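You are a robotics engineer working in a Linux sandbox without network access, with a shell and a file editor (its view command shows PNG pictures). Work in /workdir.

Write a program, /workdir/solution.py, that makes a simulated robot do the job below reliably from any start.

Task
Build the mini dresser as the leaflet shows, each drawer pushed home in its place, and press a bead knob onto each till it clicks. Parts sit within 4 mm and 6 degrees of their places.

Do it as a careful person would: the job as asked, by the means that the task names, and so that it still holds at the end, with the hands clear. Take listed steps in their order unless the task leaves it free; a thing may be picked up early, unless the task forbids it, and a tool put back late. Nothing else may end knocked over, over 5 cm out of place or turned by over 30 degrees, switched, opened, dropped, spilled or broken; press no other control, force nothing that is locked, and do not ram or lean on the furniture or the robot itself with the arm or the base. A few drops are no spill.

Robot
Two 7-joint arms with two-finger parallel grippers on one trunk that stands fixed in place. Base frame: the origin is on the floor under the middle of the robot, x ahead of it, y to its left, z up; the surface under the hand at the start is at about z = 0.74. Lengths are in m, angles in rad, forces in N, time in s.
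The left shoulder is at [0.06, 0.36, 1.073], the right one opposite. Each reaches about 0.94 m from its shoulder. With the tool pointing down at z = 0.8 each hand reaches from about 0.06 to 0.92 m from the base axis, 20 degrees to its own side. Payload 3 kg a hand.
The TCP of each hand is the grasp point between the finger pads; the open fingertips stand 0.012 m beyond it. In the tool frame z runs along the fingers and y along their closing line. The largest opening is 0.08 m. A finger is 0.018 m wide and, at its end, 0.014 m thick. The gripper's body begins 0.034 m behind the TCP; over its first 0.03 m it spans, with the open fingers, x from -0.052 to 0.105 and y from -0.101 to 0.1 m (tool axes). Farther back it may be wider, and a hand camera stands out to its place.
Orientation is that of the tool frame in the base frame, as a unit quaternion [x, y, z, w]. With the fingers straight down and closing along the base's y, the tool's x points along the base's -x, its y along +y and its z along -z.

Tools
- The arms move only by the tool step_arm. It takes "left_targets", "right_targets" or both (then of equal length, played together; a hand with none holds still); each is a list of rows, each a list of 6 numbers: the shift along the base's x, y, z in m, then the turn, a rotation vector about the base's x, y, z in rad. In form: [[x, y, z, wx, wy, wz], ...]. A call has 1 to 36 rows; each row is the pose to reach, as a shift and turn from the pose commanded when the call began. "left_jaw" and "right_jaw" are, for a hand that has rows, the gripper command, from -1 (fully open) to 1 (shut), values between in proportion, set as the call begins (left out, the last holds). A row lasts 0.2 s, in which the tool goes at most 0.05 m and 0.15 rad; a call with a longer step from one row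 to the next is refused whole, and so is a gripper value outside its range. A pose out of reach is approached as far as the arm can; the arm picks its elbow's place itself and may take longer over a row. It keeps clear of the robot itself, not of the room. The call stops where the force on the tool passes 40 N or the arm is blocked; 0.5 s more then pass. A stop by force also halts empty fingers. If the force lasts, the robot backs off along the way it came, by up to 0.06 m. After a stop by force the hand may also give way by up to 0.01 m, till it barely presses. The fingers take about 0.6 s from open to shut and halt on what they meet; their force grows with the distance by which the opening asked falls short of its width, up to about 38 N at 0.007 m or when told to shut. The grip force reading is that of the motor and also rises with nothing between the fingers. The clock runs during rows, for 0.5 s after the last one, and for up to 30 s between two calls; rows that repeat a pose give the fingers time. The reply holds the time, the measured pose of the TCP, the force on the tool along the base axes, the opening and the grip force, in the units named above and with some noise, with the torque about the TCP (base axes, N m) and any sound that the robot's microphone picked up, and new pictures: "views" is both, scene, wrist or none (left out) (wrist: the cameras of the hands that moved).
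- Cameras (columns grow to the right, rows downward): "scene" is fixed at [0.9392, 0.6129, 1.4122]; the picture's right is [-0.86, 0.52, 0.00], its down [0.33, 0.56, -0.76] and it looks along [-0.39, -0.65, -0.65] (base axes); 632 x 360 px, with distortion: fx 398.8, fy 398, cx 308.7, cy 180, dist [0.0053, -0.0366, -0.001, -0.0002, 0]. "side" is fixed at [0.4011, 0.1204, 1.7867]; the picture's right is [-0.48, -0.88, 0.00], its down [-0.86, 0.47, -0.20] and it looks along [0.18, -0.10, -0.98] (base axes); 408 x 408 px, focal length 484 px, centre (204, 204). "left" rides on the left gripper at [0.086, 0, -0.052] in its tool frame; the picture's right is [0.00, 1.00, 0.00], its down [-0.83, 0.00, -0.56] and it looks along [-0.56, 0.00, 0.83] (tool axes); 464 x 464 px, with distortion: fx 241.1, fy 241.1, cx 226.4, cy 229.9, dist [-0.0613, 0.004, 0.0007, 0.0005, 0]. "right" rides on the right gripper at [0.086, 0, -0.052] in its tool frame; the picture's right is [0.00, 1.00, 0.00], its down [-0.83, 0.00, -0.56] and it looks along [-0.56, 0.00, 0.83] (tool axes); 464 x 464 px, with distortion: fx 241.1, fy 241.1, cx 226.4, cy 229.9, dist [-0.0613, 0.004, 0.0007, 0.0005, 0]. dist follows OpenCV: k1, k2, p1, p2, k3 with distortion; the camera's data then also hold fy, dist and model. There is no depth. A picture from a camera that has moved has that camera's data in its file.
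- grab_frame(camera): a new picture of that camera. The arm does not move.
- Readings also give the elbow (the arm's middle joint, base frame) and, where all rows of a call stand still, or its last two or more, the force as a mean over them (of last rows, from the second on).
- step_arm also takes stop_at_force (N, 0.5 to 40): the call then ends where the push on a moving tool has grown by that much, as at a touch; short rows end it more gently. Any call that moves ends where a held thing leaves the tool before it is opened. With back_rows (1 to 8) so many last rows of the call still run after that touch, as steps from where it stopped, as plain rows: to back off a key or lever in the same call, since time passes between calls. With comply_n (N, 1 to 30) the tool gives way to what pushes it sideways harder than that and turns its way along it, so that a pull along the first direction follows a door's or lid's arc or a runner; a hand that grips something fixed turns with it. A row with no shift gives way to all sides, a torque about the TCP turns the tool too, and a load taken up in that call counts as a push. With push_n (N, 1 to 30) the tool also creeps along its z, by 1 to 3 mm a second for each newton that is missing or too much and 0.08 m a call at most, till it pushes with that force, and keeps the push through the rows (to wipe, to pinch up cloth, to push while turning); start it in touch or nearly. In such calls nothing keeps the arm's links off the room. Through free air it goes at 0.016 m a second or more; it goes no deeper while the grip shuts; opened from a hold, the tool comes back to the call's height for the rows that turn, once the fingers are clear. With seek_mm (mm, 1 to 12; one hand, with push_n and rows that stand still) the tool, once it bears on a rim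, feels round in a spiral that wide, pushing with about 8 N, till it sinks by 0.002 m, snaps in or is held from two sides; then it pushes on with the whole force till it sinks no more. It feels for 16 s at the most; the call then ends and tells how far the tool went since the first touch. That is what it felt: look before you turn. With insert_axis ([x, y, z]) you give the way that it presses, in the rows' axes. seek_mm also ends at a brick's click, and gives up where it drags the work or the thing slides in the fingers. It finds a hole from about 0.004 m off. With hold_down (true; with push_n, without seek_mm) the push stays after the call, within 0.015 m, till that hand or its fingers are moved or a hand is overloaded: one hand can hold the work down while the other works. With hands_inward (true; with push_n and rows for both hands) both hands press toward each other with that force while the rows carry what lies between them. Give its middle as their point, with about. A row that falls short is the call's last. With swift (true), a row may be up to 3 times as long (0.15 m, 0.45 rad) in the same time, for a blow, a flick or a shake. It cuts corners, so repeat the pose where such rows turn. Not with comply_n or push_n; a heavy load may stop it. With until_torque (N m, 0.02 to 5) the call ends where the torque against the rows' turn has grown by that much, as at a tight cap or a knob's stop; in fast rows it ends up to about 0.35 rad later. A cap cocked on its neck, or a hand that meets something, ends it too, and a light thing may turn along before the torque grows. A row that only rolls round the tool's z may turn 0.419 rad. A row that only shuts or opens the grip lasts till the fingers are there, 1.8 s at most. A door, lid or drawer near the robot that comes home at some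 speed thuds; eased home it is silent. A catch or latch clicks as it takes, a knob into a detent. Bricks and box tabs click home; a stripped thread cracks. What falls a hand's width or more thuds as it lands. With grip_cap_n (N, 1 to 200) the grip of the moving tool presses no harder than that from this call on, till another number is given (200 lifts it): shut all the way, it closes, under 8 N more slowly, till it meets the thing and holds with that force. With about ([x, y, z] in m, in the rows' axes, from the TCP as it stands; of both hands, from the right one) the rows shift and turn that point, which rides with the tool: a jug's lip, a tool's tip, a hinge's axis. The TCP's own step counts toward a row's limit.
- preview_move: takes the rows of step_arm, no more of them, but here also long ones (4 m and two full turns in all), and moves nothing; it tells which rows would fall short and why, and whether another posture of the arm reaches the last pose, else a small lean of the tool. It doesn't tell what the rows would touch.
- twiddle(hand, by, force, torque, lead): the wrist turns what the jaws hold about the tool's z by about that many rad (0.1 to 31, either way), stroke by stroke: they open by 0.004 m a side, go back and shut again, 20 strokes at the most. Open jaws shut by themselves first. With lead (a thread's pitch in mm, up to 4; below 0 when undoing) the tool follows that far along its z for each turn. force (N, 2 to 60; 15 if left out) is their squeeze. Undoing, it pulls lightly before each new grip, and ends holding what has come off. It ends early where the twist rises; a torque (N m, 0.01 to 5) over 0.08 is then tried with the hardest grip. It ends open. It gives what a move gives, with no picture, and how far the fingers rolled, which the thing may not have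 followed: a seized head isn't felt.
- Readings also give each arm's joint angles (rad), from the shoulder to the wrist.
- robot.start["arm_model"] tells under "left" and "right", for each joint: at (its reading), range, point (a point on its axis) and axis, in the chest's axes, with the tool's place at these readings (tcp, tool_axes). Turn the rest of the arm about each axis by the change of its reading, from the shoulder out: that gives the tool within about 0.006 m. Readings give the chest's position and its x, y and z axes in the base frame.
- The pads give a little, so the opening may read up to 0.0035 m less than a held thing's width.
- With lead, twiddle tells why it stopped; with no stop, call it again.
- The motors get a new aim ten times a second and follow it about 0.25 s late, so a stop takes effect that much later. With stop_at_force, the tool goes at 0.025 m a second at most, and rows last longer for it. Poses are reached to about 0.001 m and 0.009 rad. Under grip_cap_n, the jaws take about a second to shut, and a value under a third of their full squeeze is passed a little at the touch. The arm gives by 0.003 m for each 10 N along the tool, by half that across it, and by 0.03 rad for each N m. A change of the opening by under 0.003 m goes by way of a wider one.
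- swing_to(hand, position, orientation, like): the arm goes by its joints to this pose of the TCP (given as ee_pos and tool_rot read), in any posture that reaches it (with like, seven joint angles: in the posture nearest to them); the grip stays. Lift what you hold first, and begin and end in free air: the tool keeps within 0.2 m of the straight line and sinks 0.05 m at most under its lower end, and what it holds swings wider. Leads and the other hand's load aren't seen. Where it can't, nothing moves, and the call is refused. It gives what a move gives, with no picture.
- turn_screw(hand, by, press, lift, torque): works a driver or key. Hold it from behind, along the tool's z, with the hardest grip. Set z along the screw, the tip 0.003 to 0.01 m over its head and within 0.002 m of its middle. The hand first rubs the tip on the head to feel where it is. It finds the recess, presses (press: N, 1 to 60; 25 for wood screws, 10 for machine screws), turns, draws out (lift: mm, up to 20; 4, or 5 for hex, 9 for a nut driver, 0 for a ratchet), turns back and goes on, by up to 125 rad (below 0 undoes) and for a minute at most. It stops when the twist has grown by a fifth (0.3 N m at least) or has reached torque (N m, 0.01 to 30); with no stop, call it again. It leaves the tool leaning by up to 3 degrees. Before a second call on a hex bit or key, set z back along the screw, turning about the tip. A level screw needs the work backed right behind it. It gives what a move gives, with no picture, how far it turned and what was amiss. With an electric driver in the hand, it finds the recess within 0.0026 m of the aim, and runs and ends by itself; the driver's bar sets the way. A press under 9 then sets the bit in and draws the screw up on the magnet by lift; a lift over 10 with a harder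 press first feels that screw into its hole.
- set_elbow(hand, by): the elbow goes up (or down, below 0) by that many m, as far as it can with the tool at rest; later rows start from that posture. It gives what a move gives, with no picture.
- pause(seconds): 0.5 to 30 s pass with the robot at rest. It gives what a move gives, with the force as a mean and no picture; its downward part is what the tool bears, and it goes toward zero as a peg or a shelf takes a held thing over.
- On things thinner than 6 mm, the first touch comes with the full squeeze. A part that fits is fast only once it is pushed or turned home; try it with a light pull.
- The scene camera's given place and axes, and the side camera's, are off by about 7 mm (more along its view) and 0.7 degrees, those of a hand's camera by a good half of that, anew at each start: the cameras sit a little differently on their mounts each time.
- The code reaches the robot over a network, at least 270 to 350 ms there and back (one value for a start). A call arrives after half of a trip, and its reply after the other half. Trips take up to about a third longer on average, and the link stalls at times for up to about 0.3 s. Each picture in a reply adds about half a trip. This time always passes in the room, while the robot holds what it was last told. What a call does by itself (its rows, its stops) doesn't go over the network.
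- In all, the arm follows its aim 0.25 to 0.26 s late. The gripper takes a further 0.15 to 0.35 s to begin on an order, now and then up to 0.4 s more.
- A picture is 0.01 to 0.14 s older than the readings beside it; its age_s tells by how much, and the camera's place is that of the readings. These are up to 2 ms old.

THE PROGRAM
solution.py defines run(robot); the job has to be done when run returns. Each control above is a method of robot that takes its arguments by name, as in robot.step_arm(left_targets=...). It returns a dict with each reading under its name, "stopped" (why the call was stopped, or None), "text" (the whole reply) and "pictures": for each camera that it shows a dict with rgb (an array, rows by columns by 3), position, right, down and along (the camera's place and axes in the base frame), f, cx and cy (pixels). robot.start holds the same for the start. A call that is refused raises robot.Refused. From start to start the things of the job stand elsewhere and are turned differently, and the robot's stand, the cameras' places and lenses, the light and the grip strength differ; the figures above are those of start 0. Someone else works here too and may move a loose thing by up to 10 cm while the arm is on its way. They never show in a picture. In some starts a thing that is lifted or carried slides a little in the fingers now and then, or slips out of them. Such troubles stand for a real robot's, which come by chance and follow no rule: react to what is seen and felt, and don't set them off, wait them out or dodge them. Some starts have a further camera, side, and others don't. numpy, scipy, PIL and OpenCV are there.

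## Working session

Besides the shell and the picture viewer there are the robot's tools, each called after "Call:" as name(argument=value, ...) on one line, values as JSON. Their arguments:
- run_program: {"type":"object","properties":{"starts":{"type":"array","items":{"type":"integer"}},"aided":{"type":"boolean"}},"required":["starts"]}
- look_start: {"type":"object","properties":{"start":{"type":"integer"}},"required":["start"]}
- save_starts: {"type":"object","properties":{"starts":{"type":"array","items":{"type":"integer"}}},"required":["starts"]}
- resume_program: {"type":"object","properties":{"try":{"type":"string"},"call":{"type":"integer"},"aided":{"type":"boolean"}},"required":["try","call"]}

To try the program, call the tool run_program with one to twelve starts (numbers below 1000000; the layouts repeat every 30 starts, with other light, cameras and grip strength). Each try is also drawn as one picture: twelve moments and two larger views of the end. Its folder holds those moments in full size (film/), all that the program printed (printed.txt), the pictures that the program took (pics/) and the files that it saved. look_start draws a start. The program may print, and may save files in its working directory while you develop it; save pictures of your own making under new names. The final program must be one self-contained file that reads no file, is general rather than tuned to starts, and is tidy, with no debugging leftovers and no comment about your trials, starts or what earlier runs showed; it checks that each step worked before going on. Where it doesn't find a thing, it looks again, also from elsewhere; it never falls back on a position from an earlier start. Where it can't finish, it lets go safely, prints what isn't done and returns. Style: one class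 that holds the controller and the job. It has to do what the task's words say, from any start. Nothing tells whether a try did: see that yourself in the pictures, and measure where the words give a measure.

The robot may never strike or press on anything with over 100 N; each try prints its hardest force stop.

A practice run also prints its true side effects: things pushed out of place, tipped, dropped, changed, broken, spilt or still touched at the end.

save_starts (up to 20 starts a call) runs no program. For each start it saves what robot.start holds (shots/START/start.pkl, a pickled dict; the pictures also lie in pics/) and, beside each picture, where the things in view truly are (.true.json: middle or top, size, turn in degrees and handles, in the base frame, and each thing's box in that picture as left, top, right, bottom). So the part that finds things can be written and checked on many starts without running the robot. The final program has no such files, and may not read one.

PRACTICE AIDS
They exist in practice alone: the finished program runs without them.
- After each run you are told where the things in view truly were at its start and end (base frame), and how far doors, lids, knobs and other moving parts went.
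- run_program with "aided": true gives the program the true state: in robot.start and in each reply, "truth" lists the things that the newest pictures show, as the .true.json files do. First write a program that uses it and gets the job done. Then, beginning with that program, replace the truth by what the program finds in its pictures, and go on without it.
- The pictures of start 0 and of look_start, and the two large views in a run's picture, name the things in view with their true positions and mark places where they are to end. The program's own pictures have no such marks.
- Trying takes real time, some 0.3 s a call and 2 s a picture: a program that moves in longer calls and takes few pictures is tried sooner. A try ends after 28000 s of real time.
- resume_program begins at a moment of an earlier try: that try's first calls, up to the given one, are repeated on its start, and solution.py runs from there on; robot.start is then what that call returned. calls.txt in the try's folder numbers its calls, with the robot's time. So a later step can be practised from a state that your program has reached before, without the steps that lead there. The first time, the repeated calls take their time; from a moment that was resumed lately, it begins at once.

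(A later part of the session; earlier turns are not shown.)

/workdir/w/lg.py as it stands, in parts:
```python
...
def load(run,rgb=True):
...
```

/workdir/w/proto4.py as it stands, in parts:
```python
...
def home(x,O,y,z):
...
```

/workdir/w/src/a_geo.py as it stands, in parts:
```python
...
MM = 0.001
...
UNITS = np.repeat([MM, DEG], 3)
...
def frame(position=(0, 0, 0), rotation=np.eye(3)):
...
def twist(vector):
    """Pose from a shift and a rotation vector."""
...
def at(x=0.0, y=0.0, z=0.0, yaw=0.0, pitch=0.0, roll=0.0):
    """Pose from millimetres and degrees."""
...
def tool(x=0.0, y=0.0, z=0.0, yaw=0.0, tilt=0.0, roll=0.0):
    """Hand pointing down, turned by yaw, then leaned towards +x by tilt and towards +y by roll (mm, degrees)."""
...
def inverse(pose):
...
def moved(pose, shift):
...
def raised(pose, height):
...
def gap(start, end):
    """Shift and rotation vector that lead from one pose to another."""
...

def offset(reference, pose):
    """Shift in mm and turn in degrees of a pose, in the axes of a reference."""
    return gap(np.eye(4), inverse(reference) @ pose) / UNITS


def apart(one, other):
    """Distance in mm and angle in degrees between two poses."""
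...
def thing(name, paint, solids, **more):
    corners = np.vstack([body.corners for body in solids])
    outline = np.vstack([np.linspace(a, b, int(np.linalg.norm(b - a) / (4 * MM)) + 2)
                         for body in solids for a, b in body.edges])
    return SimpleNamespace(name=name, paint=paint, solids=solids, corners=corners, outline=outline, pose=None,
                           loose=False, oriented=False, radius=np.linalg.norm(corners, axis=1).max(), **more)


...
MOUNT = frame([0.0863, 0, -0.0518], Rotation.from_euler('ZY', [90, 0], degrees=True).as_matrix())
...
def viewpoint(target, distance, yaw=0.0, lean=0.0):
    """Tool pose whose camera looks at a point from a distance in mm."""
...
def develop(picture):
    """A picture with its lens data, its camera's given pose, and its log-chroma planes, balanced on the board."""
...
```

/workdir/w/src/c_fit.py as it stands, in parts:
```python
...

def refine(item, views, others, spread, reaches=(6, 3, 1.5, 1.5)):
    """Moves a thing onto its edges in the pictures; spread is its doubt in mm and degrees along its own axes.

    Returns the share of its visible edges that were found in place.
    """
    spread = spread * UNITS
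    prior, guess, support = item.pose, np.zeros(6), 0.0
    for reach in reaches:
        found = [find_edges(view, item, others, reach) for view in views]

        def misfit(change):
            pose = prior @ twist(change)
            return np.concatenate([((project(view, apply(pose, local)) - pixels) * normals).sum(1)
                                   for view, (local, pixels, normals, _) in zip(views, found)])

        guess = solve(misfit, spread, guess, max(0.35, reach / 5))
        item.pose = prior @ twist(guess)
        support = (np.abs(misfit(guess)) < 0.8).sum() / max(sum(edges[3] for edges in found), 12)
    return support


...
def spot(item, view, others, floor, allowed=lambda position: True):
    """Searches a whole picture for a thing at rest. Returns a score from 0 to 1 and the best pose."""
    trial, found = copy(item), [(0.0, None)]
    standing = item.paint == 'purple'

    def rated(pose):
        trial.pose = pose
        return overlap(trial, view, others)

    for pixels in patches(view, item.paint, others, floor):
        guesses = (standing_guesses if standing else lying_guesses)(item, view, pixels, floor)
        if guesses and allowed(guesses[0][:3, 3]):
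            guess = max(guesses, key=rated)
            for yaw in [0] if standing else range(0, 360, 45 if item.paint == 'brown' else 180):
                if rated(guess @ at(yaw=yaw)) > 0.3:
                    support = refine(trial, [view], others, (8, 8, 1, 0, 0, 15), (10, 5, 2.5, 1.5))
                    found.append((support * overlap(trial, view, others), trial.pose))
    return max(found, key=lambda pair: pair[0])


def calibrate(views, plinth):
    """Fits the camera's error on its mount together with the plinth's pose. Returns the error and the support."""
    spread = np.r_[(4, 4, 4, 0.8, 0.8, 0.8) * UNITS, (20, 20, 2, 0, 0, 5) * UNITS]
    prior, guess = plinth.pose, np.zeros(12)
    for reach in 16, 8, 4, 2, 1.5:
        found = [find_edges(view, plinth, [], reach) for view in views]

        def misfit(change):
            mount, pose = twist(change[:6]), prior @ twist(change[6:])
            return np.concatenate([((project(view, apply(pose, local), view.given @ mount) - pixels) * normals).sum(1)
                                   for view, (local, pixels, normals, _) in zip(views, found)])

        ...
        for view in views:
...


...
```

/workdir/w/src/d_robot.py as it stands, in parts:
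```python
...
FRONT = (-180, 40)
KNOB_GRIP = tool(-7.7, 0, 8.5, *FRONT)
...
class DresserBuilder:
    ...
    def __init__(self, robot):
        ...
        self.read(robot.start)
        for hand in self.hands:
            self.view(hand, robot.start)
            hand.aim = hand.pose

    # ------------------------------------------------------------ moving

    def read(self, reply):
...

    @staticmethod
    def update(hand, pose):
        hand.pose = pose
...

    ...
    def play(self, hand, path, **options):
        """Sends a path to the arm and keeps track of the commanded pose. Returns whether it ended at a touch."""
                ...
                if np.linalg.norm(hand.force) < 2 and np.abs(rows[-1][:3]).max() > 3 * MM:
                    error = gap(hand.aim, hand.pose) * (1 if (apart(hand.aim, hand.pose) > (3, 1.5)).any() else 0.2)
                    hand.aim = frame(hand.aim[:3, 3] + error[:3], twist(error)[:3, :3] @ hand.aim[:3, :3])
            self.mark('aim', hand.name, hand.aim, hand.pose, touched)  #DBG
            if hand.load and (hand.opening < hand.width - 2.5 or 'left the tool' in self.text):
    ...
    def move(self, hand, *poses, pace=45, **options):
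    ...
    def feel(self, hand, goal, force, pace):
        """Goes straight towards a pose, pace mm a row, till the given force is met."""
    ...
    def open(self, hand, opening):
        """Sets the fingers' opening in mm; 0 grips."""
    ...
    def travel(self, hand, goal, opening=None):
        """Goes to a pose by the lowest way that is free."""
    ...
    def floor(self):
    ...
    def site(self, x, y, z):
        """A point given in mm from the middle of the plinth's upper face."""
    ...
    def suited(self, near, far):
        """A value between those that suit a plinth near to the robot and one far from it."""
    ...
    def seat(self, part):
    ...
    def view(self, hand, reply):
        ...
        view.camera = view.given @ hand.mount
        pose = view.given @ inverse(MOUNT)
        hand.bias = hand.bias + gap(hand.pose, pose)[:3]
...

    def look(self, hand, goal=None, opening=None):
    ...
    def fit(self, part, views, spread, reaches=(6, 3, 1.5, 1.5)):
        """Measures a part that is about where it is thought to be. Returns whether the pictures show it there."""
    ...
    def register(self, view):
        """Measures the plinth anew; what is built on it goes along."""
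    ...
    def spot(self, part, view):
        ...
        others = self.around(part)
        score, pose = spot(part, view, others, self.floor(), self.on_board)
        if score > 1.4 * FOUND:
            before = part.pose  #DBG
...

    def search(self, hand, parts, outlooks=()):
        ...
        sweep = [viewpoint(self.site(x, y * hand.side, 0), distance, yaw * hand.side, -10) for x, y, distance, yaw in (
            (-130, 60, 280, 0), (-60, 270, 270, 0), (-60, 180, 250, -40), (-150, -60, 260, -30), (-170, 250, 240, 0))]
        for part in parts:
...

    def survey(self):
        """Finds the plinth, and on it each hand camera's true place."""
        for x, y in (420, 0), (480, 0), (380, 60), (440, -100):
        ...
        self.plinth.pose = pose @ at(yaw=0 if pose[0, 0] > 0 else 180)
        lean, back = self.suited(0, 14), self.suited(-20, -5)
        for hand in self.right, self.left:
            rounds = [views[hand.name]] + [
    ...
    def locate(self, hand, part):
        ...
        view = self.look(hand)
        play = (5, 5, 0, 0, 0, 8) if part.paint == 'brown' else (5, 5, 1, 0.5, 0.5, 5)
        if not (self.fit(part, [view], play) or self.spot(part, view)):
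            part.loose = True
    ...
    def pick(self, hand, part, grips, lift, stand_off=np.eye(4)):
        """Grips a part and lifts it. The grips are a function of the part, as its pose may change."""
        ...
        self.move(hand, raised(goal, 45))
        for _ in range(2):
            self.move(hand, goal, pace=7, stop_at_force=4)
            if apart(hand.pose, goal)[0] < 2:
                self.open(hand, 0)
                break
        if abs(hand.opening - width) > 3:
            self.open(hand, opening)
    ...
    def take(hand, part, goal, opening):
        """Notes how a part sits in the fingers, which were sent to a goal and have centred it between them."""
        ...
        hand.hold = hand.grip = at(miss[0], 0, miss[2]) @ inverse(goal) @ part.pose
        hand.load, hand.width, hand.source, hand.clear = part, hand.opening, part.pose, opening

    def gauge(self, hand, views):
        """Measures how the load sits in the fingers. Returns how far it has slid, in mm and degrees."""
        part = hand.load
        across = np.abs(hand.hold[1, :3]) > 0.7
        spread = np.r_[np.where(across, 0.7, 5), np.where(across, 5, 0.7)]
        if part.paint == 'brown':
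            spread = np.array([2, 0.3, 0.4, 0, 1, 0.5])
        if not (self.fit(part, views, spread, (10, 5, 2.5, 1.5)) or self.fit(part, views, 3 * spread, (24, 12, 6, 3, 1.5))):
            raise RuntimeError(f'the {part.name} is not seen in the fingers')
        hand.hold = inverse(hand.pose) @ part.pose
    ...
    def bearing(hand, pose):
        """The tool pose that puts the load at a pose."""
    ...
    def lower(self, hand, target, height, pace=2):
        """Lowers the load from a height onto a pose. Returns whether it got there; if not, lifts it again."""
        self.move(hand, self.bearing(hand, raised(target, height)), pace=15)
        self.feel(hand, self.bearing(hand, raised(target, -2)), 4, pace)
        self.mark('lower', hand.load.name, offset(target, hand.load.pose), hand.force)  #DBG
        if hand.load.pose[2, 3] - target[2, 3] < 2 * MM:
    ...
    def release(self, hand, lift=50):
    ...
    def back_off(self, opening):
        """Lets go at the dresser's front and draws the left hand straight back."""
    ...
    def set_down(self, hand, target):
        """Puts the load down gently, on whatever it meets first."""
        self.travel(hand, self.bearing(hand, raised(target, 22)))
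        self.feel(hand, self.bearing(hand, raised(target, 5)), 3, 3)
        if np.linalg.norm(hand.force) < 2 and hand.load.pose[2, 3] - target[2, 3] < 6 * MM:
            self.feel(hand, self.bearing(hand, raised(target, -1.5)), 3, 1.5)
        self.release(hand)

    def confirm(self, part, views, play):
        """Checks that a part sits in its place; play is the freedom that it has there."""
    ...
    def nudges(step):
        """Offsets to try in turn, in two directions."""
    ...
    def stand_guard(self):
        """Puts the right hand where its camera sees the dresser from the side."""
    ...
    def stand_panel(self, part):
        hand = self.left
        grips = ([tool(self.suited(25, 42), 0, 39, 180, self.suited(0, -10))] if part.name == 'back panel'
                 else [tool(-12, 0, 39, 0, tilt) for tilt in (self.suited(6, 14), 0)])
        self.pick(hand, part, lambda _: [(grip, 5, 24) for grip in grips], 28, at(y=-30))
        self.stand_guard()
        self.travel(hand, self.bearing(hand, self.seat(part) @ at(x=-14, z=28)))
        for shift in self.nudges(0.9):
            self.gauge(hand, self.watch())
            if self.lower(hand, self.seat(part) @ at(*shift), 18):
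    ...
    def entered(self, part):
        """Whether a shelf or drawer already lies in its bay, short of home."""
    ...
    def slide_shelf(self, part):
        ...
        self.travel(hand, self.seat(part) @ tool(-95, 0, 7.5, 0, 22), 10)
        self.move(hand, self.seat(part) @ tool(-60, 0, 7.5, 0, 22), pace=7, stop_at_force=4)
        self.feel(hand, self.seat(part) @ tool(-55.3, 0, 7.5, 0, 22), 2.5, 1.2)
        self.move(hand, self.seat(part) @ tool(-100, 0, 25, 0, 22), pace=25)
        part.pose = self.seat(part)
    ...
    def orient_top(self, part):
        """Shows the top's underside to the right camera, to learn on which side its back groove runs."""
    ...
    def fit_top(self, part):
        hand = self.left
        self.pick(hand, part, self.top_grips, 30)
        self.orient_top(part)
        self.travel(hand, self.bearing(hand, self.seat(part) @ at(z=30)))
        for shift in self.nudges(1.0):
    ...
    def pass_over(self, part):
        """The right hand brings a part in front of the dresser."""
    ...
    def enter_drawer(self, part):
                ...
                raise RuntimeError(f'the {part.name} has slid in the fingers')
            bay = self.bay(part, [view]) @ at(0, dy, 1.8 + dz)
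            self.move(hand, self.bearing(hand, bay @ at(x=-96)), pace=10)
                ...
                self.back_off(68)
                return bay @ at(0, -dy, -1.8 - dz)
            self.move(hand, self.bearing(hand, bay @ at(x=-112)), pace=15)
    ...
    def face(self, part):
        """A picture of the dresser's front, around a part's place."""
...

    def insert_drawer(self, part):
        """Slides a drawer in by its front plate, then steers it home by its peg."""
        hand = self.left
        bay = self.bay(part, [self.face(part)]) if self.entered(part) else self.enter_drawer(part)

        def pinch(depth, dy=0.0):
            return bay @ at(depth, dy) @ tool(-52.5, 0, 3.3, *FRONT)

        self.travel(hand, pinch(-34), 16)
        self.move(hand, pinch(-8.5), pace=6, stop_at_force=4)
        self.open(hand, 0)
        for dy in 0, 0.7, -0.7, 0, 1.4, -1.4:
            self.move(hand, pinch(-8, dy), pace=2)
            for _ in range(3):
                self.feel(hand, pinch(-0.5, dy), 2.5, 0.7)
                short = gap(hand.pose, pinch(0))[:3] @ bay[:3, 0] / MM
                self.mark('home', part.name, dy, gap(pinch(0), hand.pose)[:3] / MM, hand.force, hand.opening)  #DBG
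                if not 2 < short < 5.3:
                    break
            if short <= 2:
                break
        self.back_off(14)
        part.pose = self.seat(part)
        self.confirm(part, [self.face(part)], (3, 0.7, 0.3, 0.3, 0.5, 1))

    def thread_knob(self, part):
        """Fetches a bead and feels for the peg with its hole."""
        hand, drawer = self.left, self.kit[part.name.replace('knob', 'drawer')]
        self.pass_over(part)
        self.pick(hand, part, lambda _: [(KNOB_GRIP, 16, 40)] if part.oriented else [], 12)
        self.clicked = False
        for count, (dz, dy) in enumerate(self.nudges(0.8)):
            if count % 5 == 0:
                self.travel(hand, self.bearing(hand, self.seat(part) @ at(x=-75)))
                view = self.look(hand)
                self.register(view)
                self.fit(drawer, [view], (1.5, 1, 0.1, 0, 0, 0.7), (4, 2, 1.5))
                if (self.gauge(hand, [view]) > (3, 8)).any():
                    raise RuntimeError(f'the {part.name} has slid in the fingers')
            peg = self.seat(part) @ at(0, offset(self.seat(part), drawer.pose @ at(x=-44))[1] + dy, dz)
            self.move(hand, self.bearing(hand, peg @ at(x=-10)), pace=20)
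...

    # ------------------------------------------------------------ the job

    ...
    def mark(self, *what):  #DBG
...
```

View /workdir/w/a.png

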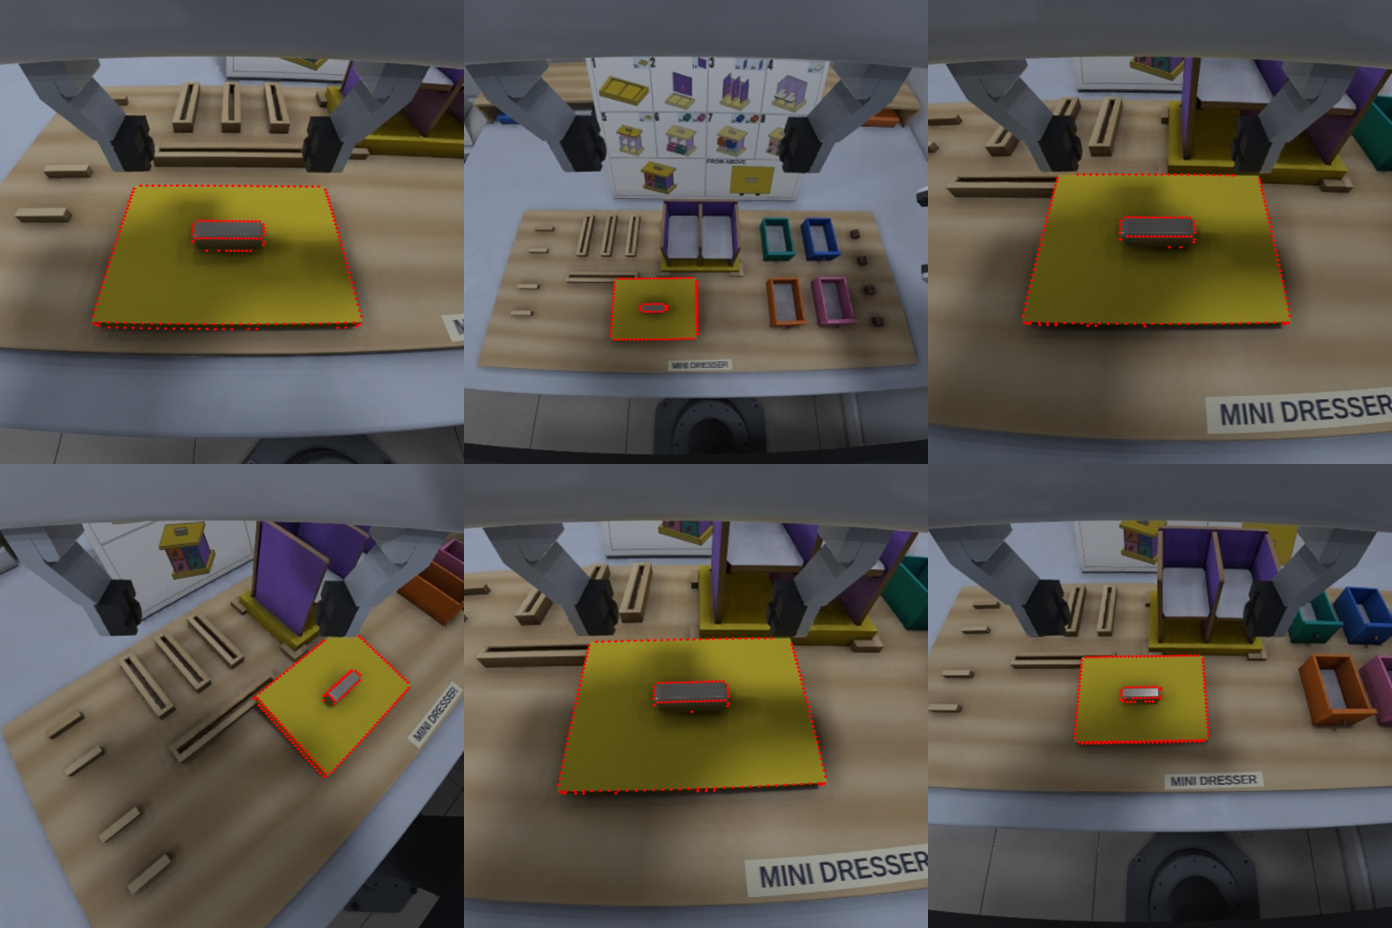

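```bash
cd /workdir/w; cp -r src src_016; python - <<'EOF'
import re
def sub(f,a,b,n=1):
    s=open(f).read(); assert s.count(a)>=1,(f,a[:60]); assert n!=1 or s.count(a)==1,(f,a[:60],s.count(a)); open(f,'w').write(s.replace(a,b))
G,F,D='src/a_geo.py','src/c_fit.py','src/d_robot.py'
sub(G,'''def offset(reference, pose):''','''def stepped(pose, step):
    """A pose changed by a shift and a rotation vector, as gap gives them."""
    return frame(pose[:3, 3] + step[:3], twist(step)[:3, :3] @ pose[:3, :3])


def offset(reference, pose):''')
# fitting
sub(F,'''                    support = refine(trial, [view], others, (8, 8, 1, 0, 0, 15), (10, 5, 2.5, 1.5))
''','''                    support = refine(trial, [view], others, (8, 8, 1, 0, 0, 15), (10, 5, 2.5, 1.5))
                    if item.name == 'top' or item.paint == 'white' and item.handled:
                        support = refine(trial, [view], others, PROPPED, (8, 5, 2.5, 1.5, 1.5))
''')
sub(F,'''def refine(item''','''# Doubt about the pose of a flat part that may lie propped up on something.
PROPPED = (5, 5, 8, 6, 6, 4)


def refine(item''')
sub(F,'''(4, 4, 4, 0.8, 0.8, 0.8) * UNITS, (20, 20, 2, 0, 0, 5) * UNITS]''','''(4, 4, 7, 0.8, 0.8, 0.8) * UNITS, (20, 20, 0, 0, 0, 5) * UNITS]''')
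sub(F,'''    """Fits the camera's error on its mount together with the plinth's pose. Returns the error and the support."""''','''    """Fits the camera's error on its mount together with the plinth's place. Returns the error and the support."""''')
sub(G,'''loose=False, oriented=False, radius''','''loose=False, handled=False, oriented=False,
                           radius''')
# robot
sub(D,'''        for hand in self.hands:
            self.view(hand, robot.start)
''','''        for hand in self.hands:
            shift = offset(hand.pose @ MOUNT, develop(robot.start['pictures'][hand.name]).given)[:3]
            hand.lens = MOUNT @ at(*shift * (np.abs(shift) > 2))
            self.view(hand, robot.start)
''')
sub(D,'pose = view.given @ inverse(MOUNT)','pose = view.given @ inverse(hand.lens)')
sub(D,'''                    error = gap(hand.aim, hand.pose) * (1 if (apart(hand.aim, hand.pose) > (3, 1.5)).any() else 0.2)
                    hand.aim = frame(hand.aim[:3, 3] + error[:3], twist(error)[:3, :3] @ hand.aim[:3, :3])
''','''                    hand.aim = stepped(hand.aim, gap(hand.aim, hand.pose) / 4)
''')
sub(D,'''    @staticmethod
    def jaw(hand, opening):''','''    def trim(self, hand, goal):
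        """Gently closes the measured gap to a pose near by."""
        for _ in range(2):
            if ((apart(hand.pose, goal) < (0.6, 0.3)).all()
                    or self.feel(hand, stepped(hand.aim, gap(hand.pose, goal)), 4, 1.2)):
                return

    def creep(self, goal, force):
        """Pushes the left hand towards the dresser's back in short steps, giving way to what presses from the side.

        Returns whether it got to the goal, or a knob clicked, before the push passed the given force.
        """
        hand, axes = self.left, self.plinth.pose[:3, :3]
        for _ in range(30):
            way, felt = gap(hand.pose, goal)[:3] @ axes / MM, hand.force @ axes
            self.mark('creep', way, felt)  #DBG
            if way[0] < 0.4 or self.clicked:
                return True
            if felt[0] < -force:
                break
            aside = np.where(np.abs(felt) > 1.5, 0.12 * felt, 0.6 * way)
            self.play(hand, [moved(hand.aim, axes @ np.clip([way[0], *aside[1:]], -0.8, 0.8) * MM)] * 2)
        return False

    @staticmethod
    def jaw(hand, opening):''')
sub(D,'''        score, pose = spot(part, view, others, self.floor(), self.on_board)
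''','''        levels = [self.floor()] + ([self.site(0, 0, 96)[2]] if part.name == 'top' and part.handled else [])
        score, pose = max((spot(part, view, others, level, self.on_board) for level in levels), key=lambda pair: pair[0])
''')
sub(D,'''            (-130, 60, 280, 0), (-60, 270, 270, 0), (-60, 180, 250, -40), (-150, -60, 260, -30), (-170, 250, 240, 0))]''',
'''            (-130, 60, 280, 0), (-60, 270, 270, 0), (-60, 180, 250, -40), (-130, -90, 240, -30), (-170, 250, 240, 0))]''')
sub(D,'''        lean, back = self.suited(0, 14), self.suited(-20, -5)
''','''        self.travel(self.right, self.plinth.pose @ tool(z=35))
        if not self.feel(self.right, self.plinth.pose @ tool(z=-5), 3, 1.3):
            raise RuntimeError('could not feel the plinth')
        self.plinth.pose[2, 3] = self.right.pose[2, 3] - 12 * MM
        self.move(self.right, raised(self.right.aim, 50))
        lean, back = self.suited(0, 14), self.suited(-20, -5)
''')
sub(D,'''"""Finds the plinth, and on it each hand camera's true place."""''','''"""Finds the plinth, feels its height, and measures on it each hand camera's true place."""''')
sub(D,'''        play = (5, 5, 0, 0, 0, 8) if part.paint == 'brown' else (5, 5, 1, 0.5, 0.5, 5)
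''','''        play = {'brown': (5, 5, 0, 0, 0, 8), 'purple': (4, 3, 0.3, 1, 0.2, 2),
                'yellow': PROPPED}.get(part.paint, (5, 5, 1, 0.5, 0.5, 5))
''')
sub(D,'''        for _ in range(2):
            self.move(hand, goal, pace=7, stop_at_force=4)
            if apart(hand.pose, goal)[0] < 2:
                self.open(hand, 0)
                break
''','''        self.move(hand, raised(goal, 5), pace=7, stop_at_force=4)
        self.trim(hand, goal)
        if apart(hand.pose, goal)[0] < 4:
            self.open(hand, 0)
''')
sub(D,'''hand.source, hand.clear = part, hand.opening, part.pose, opening
''','''hand.source, hand.clear = part, hand.opening, part.pose, opening
        part.handled = True
''')
sub(D,'''        self.move(hand, self.bearing(hand, raised(target, height)), pace=15)
''','''        self.move(hand, self.bearing(hand, raised(target, height)), pace=15)
        self.trim(hand, self.bearing(hand, raised(target, height)))
''')
sub(D,'''        self.travel(hand, self.bearing(hand, raised(target, 22)))
        self.feel(hand, self.bearing(hand, raised(target, 5)), 3, 3)
        if np.linalg.norm(hand.force) < 2 and hand.load.pose[2, 3] - target[2, 3] < 6 * MM:
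            self.feel(hand, self.bearing(hand, raised(target, -1.5)), 3, 1.5)
        self.release(hand)
''','''        part = hand.load
        self.travel(hand, self.bearing(hand, raised(target, 22)))
        if not self.feel(hand, self.bearing(hand, raised(target, 5)), 3, 3):
            self.feel(hand, self.bearing(hand, raised(target, -2)), 3, 1.3)
        self.release(hand)
        part.pose = target
''')
sub(D,'''[tool(self.suited(25, 42), 0, 39, 180, self.suited(0, -10))]''','''[tool(self.suited(25, 42), 0, 35, 180, self.suited(0, -10))]''')
sub(D,'''[tool(-12, 0, 39, 0, tilt) for tilt''','''[tool(-12, 0, 35, 0, tilt) for tilt''')
sub(D,'''for grip in grips], 28, at(y=-30))''','''for grip in grips], 45, at(y=-30))''')
sub(D,'''self.seat(part) @ at(x=-14, z=28)))''','''self.seat(part) @ at(x=-14, z=41)))''')
sub(D,'''        self.move(hand, self.seat(part) @ tool(-60, 0, 7.5, 0, 22), pace=7, stop_at_force=4)
        self.feel(hand, self.seat(part) @ tool(-55.3, 0, 7.5, 0, 22), 2.5, 1.2)
''','''        self.move(hand, self.seat(part) @ tool(-59, 0, 7.5, 0, 22), pace=7, stop_at_force=4)
        self.creep(self.seat(part) @ tool(-55.3, 0, 7.5, 0, 22), 2)
''')
sub(D,'''        self.stand_guard()
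        for lean in 40, 52:
            self.travel(hand, self.plinth.pose @ tool(-70, 10, 230, np.clip(90 * round(yaw / 90), -180, 0), 0, -lean))
''','''        for lean in 38, 50:
            self.travel(hand, self.plinth.pose @ tool(-145, 25, 75, np.clip(90 * round(yaw / 90), -180, 0), 0, -lean))
''')
sub(D,'''        self.pick(hand, part, self.top_grips, 30)
        self.orient_top(part)
''','''        self.travel(self.right, viewpoint(self.site(-145, 10, 60), 330, self.suited(105, 85), 45), 80)
        self.pick(hand, part, self.top_grips, 25)
        self.orient_top(part)
        self.stand_guard()
''')
a=open(D).read(); i=a.index('    def insert_drawer'); j=a.index('    # ------------------------------------------------------------ the job')
a=a[:i]+'''    def insert_drawer(self, part):
        """Slides a drawer in by its front plate, then steers it home by its peg."""
        hand = self.left
        bay = self.bay(part, [self.face(part)]) if self.entered(part) else self.enter_drawer(part)
        pinch = tool(-52.5, 0, 3.3, *FRONT)
        self.travel(hand, bay @ at(-34) @ pinch, 16)
        self.move(hand, bay @ at(-11) @ pinch, pace=6, stop_at_force=4)
        self.creep(bay @ at(-8) @ pinch, 2.5)
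        self.open(hand, 0)
        bay = raised(bay, gap(bay @ pinch, hand.pose)[2] / MM + 0.3)
        for dy in 0, 0.6, -0.6, 1.2, -1.2, 0, 1.8, -1.8:
            self.creep(bay @ at(-0.3, dy) @ pinch, 2.5)
            reached = hand.pose @ inverse(pinch)
            self.mark('home', part.name, dy, offset(bay, reached), hand.force, hand.opening)  #DBG
            if offset(bay, reached)[0] > -2:
                break
            self.move(hand, moved(hand.aim, -3 * MM * bay[:3, 0]), pace=1.5)
        self.back_off(14)
        part.pose = self.seat(part) @ at(offset(bay, reached)[0])
        self.confirm(part, [self.face(part)], (2, 0.7, 0.3, 0.3, 0.5, 1))

    def thread_knob(self, part):
        """Fetches a bead, feels for the peg with its hole and presses it on."""
        hand, drawer = self.left, self.kit[part.name.replace('knob', 'drawer')]
        self.pass_over(part)
        self.pick(hand, part, lambda _: [(KNOB_GRIP, 16, 40)] if part.oriented else [], 12)
        for count, (dz, dy) in enumerate(self.nudges(0.8)):
            if count % 5 == 0:
                self.travel(hand, self.bearing(hand, self.seat(part) @ at(x=-75)))
                view = self.look(hand)
                self.register(view)
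                self.fit(drawer, [view], (1.5, 1, 0.1, 0, 0, 0.7), (4, 2, 1.5))
                if (self.gauge(hand, [view]) > (3, 8)).any():
                    raise RuntimeError(f'the {part.name} has slid in the fingers')
            peg = self.seat(part) @ at(0, offset(self.seat(part), drawer.pose @ at(x=-44))[1] + dy, dz)
            self.move(hand, self.bearing(hand, peg @ at(x=-10.5)), pace=15)
            if self.creep(self.bearing(hand, peg @ at(x=-3)), 2.5):
                self.creep(self.bearing(hand, peg @ at(x=3.5)), 5)
            self.mark('peg', part.name, offset(self.seat(part), part.pose), (dy, dz), hand.force, self.clicked)  #DBG
            if self.clicked:
                return
            self.move(hand, moved(hand.aim, offset(part.pose, peg @ at(x=-11))[0] * MM * peg[:3, 0]), pace=3)
        self.move(hand, self.bearing(hand, self.seat(part) @ at(x=-40)), pace=20)
        raise RuntimeError(f'the {part.name} does not go onto its peg')

    def regrip_knob(self, part):
        """Takes hold of a bead that already sits on its peg and presses it home."""
        hand = self.left
        self.fit(part, [self.face(part)], (5, 0.7, 0.3, 0, 0.5, 1), (12, 6, 3, 1.5))
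        goal = part.pose @ KNOB_GRIP
        self.travel(hand, moved(goal, -25 * MM * part.pose[:3, 0]), 22)
        self.move(hand, moved(goal, -4 * MM * part.pose[:3, 0]), pace=4, stop_at_force=3)
        self.trim(hand, goal)
        self.open(hand, 0)
        if abs(hand.opening - 16) > 3:
            part.loose = True
            self.back_off(21)
            raise RuntimeError(f'the {part.name} is not on its peg')
        self.take(hand, part, goal, 21)
        clicked, self.clicked = self.clicked, False
        self.creep(self.bearing(hand, self.seat(part) @ at(x=0 if clicked else 3.5)), 5)
        self.clicked |= clicked

    def press_knob(self, part):
        if self.entered(part):
            self.regrip_knob(part)
        else:
            self.clicked = False
            self.thread_knob(part)
        self.back_off(21)
        part.pose = self.seat(part)
        if not self.clicked:
            raise RuntimeError(f'the {part.name} has not clicked')
        self.confirm(part, [self.face(part)], (3, 0.7, 0.3, 0, 0.5, 1))

'''+a[j:]
open(D,'w').write(a)
sub(D,'at(0, dy, 1.8 + dz)','at(0, dy, 2.4 + dz)'); sub(D,'at(0, -dy, -1.8 - dz)','at(0, -dy, -2.4 - dz)')
EOF
cat fast.py
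```

```text
# fast.py [layout numbers] : kinematic mock with arm model and perfect vision
import re,sys,os,numpy as np,time
import arm
src=open('/workdir/solution.py').read(); exec(compile(src,'/workdir/solution.py','exec'))
np.set_printoptions(suppress=True,precision=2,linewidth=200)
LAY=[((685,-5),(-175,-28,-176)),((585,45),(-176,143,-91)),((535,45),(-197,80,87)),((735,45),(-163,25,-27)),((585,95),(-170,-20,-162)),((535,95),(-150,164,87)),((635,95),(-211,167,91)),((535,95),(-163,200,75)),((735,95),(-151,93,-87)),((585,-5),(-151,57,-96)),((585,95),(-160,-3,-20)),((735,95),(-190,134,78)),((635,95),(-172,115,143)),((585,-55),(-163,190,-90)),((585,-5),(-163,190,-90)),((685,45),(-160,-10,119)),((585,95),(-170,151,-129)),((685,45),(-176,146,31)),((635,45),(-163,190,-90)),((535,45),(-163,190,-90)),((635,95),(-176,159,-146)),((735,-55),(-184,206,-103)),((535,45),(-124,-29,-94)),((685,45),(-193,206,-81)),((735,45),(-163,190,-90)),((535,95),(-183,131,-170)),((585,-55),(-172,124,12)),((735,45),(-196,97,-98)),((585,45),(-151,69,-75)),((535,95),(-186,107,-109)),((535,-55),(-190,30,10)),((735,-55),(-140,-20,100))]
def segd(a,b,c,d):
    t=np.linspace(0,1,8)[:,None]; return np.linalg.norm((a+t*(b-a))[:,None]-(c+t*(d-c))[None],axis=2).min()
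class Mock:
    class Refused(Exception): pass
    def __init__(s,O,top):
        s.K=K=make_kit(); s.o=o=at(*O,748); K['plinth'].pose=o@at(z=18); s.rows=s.calls=s.pics=0; s.step='survey'; s.worst={}
        for n,a in{'back panel':at(-65,190,57,90),'right panel':at(25,140,57),'middle panel':at(25,190,57),'left panel':at(25,240,57),'right shelf':at(-110,335,11.5),'left shelf':at(15,335,11.5),
            'pink drawer':at(-117,-245,21),'teal drawer':at(8,-155,21),'orange drawer':at(-117,-155,21),'blue drawer':at(8,-245,21),'top':at(top[0],top[1],6,top[2]+90),
            'pink knob':at(-153.5,-335,8.1),'teal knob':at(-93.5,-335,8.1),'orange knob':at(-33.5,-335,8.1),'blue knob':at(26.5,-335,8.1)}.items(): K[n].pose=o@a
        for n,a in EXTRA.items(): K[n].pose=o@at(*a)
        s.q={h:arm.AM[h]['at'].copy() for h in('left','right')}; s.P={h:frame(*arm.fk(h,s.q[h])[:2]) for h in s.q}; s.w={'left':80,'right':80}; s.held={}
        s.start=s.reply(); s.start['pictures']={h:s.pic(h) for h in s.P}; s.start['arm_model']=arm.D['arm_model']; s.start['chest position']=arm.CH
    def reply(s,text=''):
        r={'text':text,'stopped':None,'pictures':{}}
        for h,P in s.P.items(): r.update({h+'_ee_pos':list(P[:3,3]),h+'_tool_rot':list(Rotation.from_matrix(P[:3,:3]).as_quat()),h+'_wrist_force':[0,0,0],h+'_gripper_width':s.w[h]*MM,h+'_joint angles':list(s.q[h]),h+'_elbow':list(arm.fk(h,s.q[h])[2][3])})
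        return r
    def pic(s,h):
        s.pics+=1; C=s.P[h]@MOUNT
        return dict(rgb=np.zeros((8,8,3),np.uint8),position=C[:3,3],right=C[:3,0],down=C[:3,1],along=C[:3,2],f=241,cx=230,cy=230)
    def pause(s,seconds): return s.reply()
    def grab_frame(s,camera): return {'pictures':{camera:s.pic(camera)}}
    def note(s,k,v,h):
        if k not in s.worst or v<s.worst[k][0]: s.worst[k]=(v,s.step,coordinates(inverse(s.o@at(z=18))@s.P[h],-70 if h=='left' else 70).round().astype(int))
    def check(s,h):
        q=s.q[h]; lo,hi=arm.AM[h]['range'].T; m=np.minimum(q-lo,hi-q); s.note(h[0]+' limit j%d'%(m.argmin()+1),m.min(),h) if m.min()<0.15 else None
        if q[3]<0.85: s.note(h[0]+' stretch',q[3],h)
        F={g:arm.fk(g,s.q[g]) for g in s.q}
        x,_,pts,ax=F[h]; sv=np.linalg.svd(np.r_[np.cross(ax,x-pts).T,ax.T*.3])[1][-1]
        if sv<0.04: s.note(h[0]+' sing '+s.step.split()[-1],sv,h)
        if abs(q[2])>1.0: s.note(h[0]+' q3',-abs(q[2]),h)
        if h=='right':
            v=F[h][2][3][1]-s.o[1,3]+0.51
            if v<0.06: s.note('wall',v,h)
        S={g:[(F[g][2][3],F[g][2][4]),(F[g][2][4],F[g][2][6]),(F[g][2][6],F[g][0]-0.1*F[g][1][:,2])] for g in F}
        d=min(segd(*a,*b) for a in S['left'] for b in S['right'])
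        if d<0.22: s.note('arms',d,h)
        z=F[h][2][4][2]-0.748
        if z<0.17: s.note(h[0]+' wrist z',z,h)
    def follow(s,h,R,real):
        q=s.q[h]; P0=s.P[h]; short=0
        for r in R:
            G=frame(P0[:3,3]+r[:3],twist(r)[:3,:3]@P0[:3,:3]); q1=arm.track(h,q,G[:3,3],G[:3,:3],it=4 if real else 14); P=frame(*arm.fk(h,q1)[:2]); d=apart(P,G)
            if d[0]>1: q1=arm.track(h,q1,G[:3,3],G[:3,:3],it=8); P=frame(*arm.fk(h,q1)[:2]); d=apart(P,G)
            bad=d[0]>2 or d[1]>1; short=max(short,d[0] if bad else 0)
            if real:
                s.q[h]=q1; s.P[h]=G; s.check(h)
                if np.abs(q1-q).max()>0.5: s.note(h[0]+' jump',-np.abs(q1-q).max(),h)
                if bad: s.note(h[0]+' SHORT',-d[0],h)
            q=q1
        return short
    def preview_move(s,**k):
        h='left' if 'left_targets' in k else 'right'
        return {'text':'fall short' if s.follow(h,np.array(k[h+'_targets']),False) else 'ok'}
    def swing_to(s,hand,position,orientation,like):
        h=hand; G=frame(position,Rotation.from_quat(orientation).as_matrix()); like=np.array(like); q=arm.track(h,like,G[:3,3],G[:3,:3],it=40,null=lambda q:.3*(like-q)); q=arm.track(h,q,G[:3,3],G[:3,:3]); q0=s.q[h]; P0=s.P[h]
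        assert apart(frame(*arm.fk(h,q)[:2]),G)[0]<1,'swing'
        for t in np.linspace(0,1,12):
            s.q[h]=q0+t*(q-q0); s.P[h]=frame(*arm.fk(h,s.q[h])[:2]); s.check(h); s.note(h[0]+' swing dev',-np.linalg.norm(s.P[h][:3,3]-(P0[:3,3]*(1-t)+t*G[:3,3])),h)
        s.P[h]=G; s.calls+=1; s.swings=getattr(s,'swings',0)+1
        return s.reply()
    def step_arm(s,**k):
        h='left' if 'left_targets' in k else 'right'; R=np.array(k[h+'_targets']); s.rows+=len(R); s.calls+=1; text=''
        assert len(R)<=36
        T=[np.eye(4)]+[twist(r) for r in R]
        for a,b in zip(T,T[1:]):
            d=apart(a,b)
            if d[0]>50 or d[1]>8.59: raise s.Refused('long row %s'%d)
        if h+'_jaw' in k:
            s.w0=s.w[h]; s.w[h]=40*(1-k[h+'_jaw'])
            if s.w[h]>0:
                if h in s.held:
                    p=s.held.pop(h)[0]; n=B.kit[s.step]
                    if h=='left' and offset(s.o,p.pose)[0]>-90 and abs(offset(s.o,p.pose)[1])<70: p.pose=s.o@at(z=18)@n.seat
            else:
                G=np.array(list(product((-6,0,6),np.arange(-s.w0/2,s.w0/2,.25),(0,4,8,11)))); ys=G[:,1]
                for p in list(s.K.values())[1:]:
                    pts=apply(inverse(p.pose)@s.P[h],G*MM); ins=np.any([((pts@b.planes[:,:3].T+b.planes[:,3])<0).all(1) for b in p.solids],0)
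                    if ins.any() and ('drawer' not in p.name or apart(p.pose,s.o@at(z=18)@p.seat)[0]>20): s.w[h]=np.ptp(ys[ins]); s.held[h]=(p,inverse(s.P[h])@p.pose)
        s.follow(h,R,True)
        if os.environ.get('T') and re.search(os.environ['T'],h[0]+' '+s.step): print('     ',s.step,h[0],len(R),coordinates(inverse(s.o@at(z=18))@s.P[h],-70 if h=='left' else 70).round().astype(int),s.q[h],'elb',arm.fk(h,s.q[h])[2][3])
        if h in s.held:
            p,H=s.held[h]; p.pose=s.P[h]@H
            if 'knob' in p.name and h=='left' and -54<offset(s.o,p.pose)[0]: text='heard: snap'
        return s.reply(text)
def refine(item,views,*a,**k):
    T=m.K[item.name].pose
    if 'shelf' in item.name and apart(T,item.pose)[1]>90: T=m.K[item.name].pose=T@at(yaw=180)
    item.pose=T; return 1.0
def overlap(*a,**k): return 1.0
def spot(item,*a,**k): return 1.0,m.K[item.name].pose
def calibrate(views,plinth): return np.eye(4),1.0
def shade(view,pose,points):
    p=np.array(points)
    if abs(p[0,0])>30: return 10 if p[0,0]>0 else 100
    return 10 if p[0,0]>0 and np.abs(p[:,1]).max()<2 else 100
def mark(self,*a):
    if a[0]=='step': m.step=a[1]
DresserBuilder.mark=mark; DresserBuilder.note=lambda *a:None
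EXTRA=eval(os.environ.get('EXTRA','{}'))
for i in (map(int,sys.argv[1:]) if sys.argv[1:] else range(len(LAY))):
    m=Mock(*LAY[i]); print('==',i,LAY[i]); B=DresserBuilder(m); B.run(); print('  calls',m.calls,'rows',m.rows,'pics',m.pics,'swings',getattr(m,'swings',0))
    for k,v in sorted(m.worst.items()): print('   %s %.3f'%(k,v[0]),*v[1:])
```

```bash
cd /workdir/w; ls; wc -l src/*.py fast.py build.py; cat build.py
```

```text
a.png
aimv.py
arm.py
b.png
build.py
c.png
cal.py
col.py
cor0.pkl
cors.pkl
data1.py
err.pkl
fast.py
geo.py
head.py
ik.py
k1.py
k2.py
lg.py
lv.py
m0.png
m1.png
m1.py
m2.png
m2.py
mock.py
mont.py
proto.py
proto1.py
proto2.py
proto3.py
proto4.py
rec.py
src
src_013
src_016
t1.py
t10.py
t11.py
t12.py
t13.py
t14.py
t15.py
t2.py
t3.py
t4.py
t5.py
t6.py
t7.py
t8.py
t9.py
up.py
vt.py
vt_add.py
  283 src/a_geo.py
   65 src/b_kit.py
  162 src/c_fit.py
  761 src/d_robot.py
    2 src/t_models.py
  108 fast.py
    6 build.py
 1387 total
import sys,re
src=''.join(open('/workdir/w/src/%s.py'%f).read() for f in('a_geo','b_kit','c_fit','d_robot'))
if 'final' in sys.argv:
    src='\n'.join(l for l in src.split('\n') if not l.endswith('#DBG')); src=re.sub(r'\n{4,}','\n\n\n',src)
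else: src+=open('/workdir/w/rec.py').read()
compile(src,'solution.py','exec'); open('/workdir/solution.py','w').write(src); print(src.count('\n'),'lines')
```

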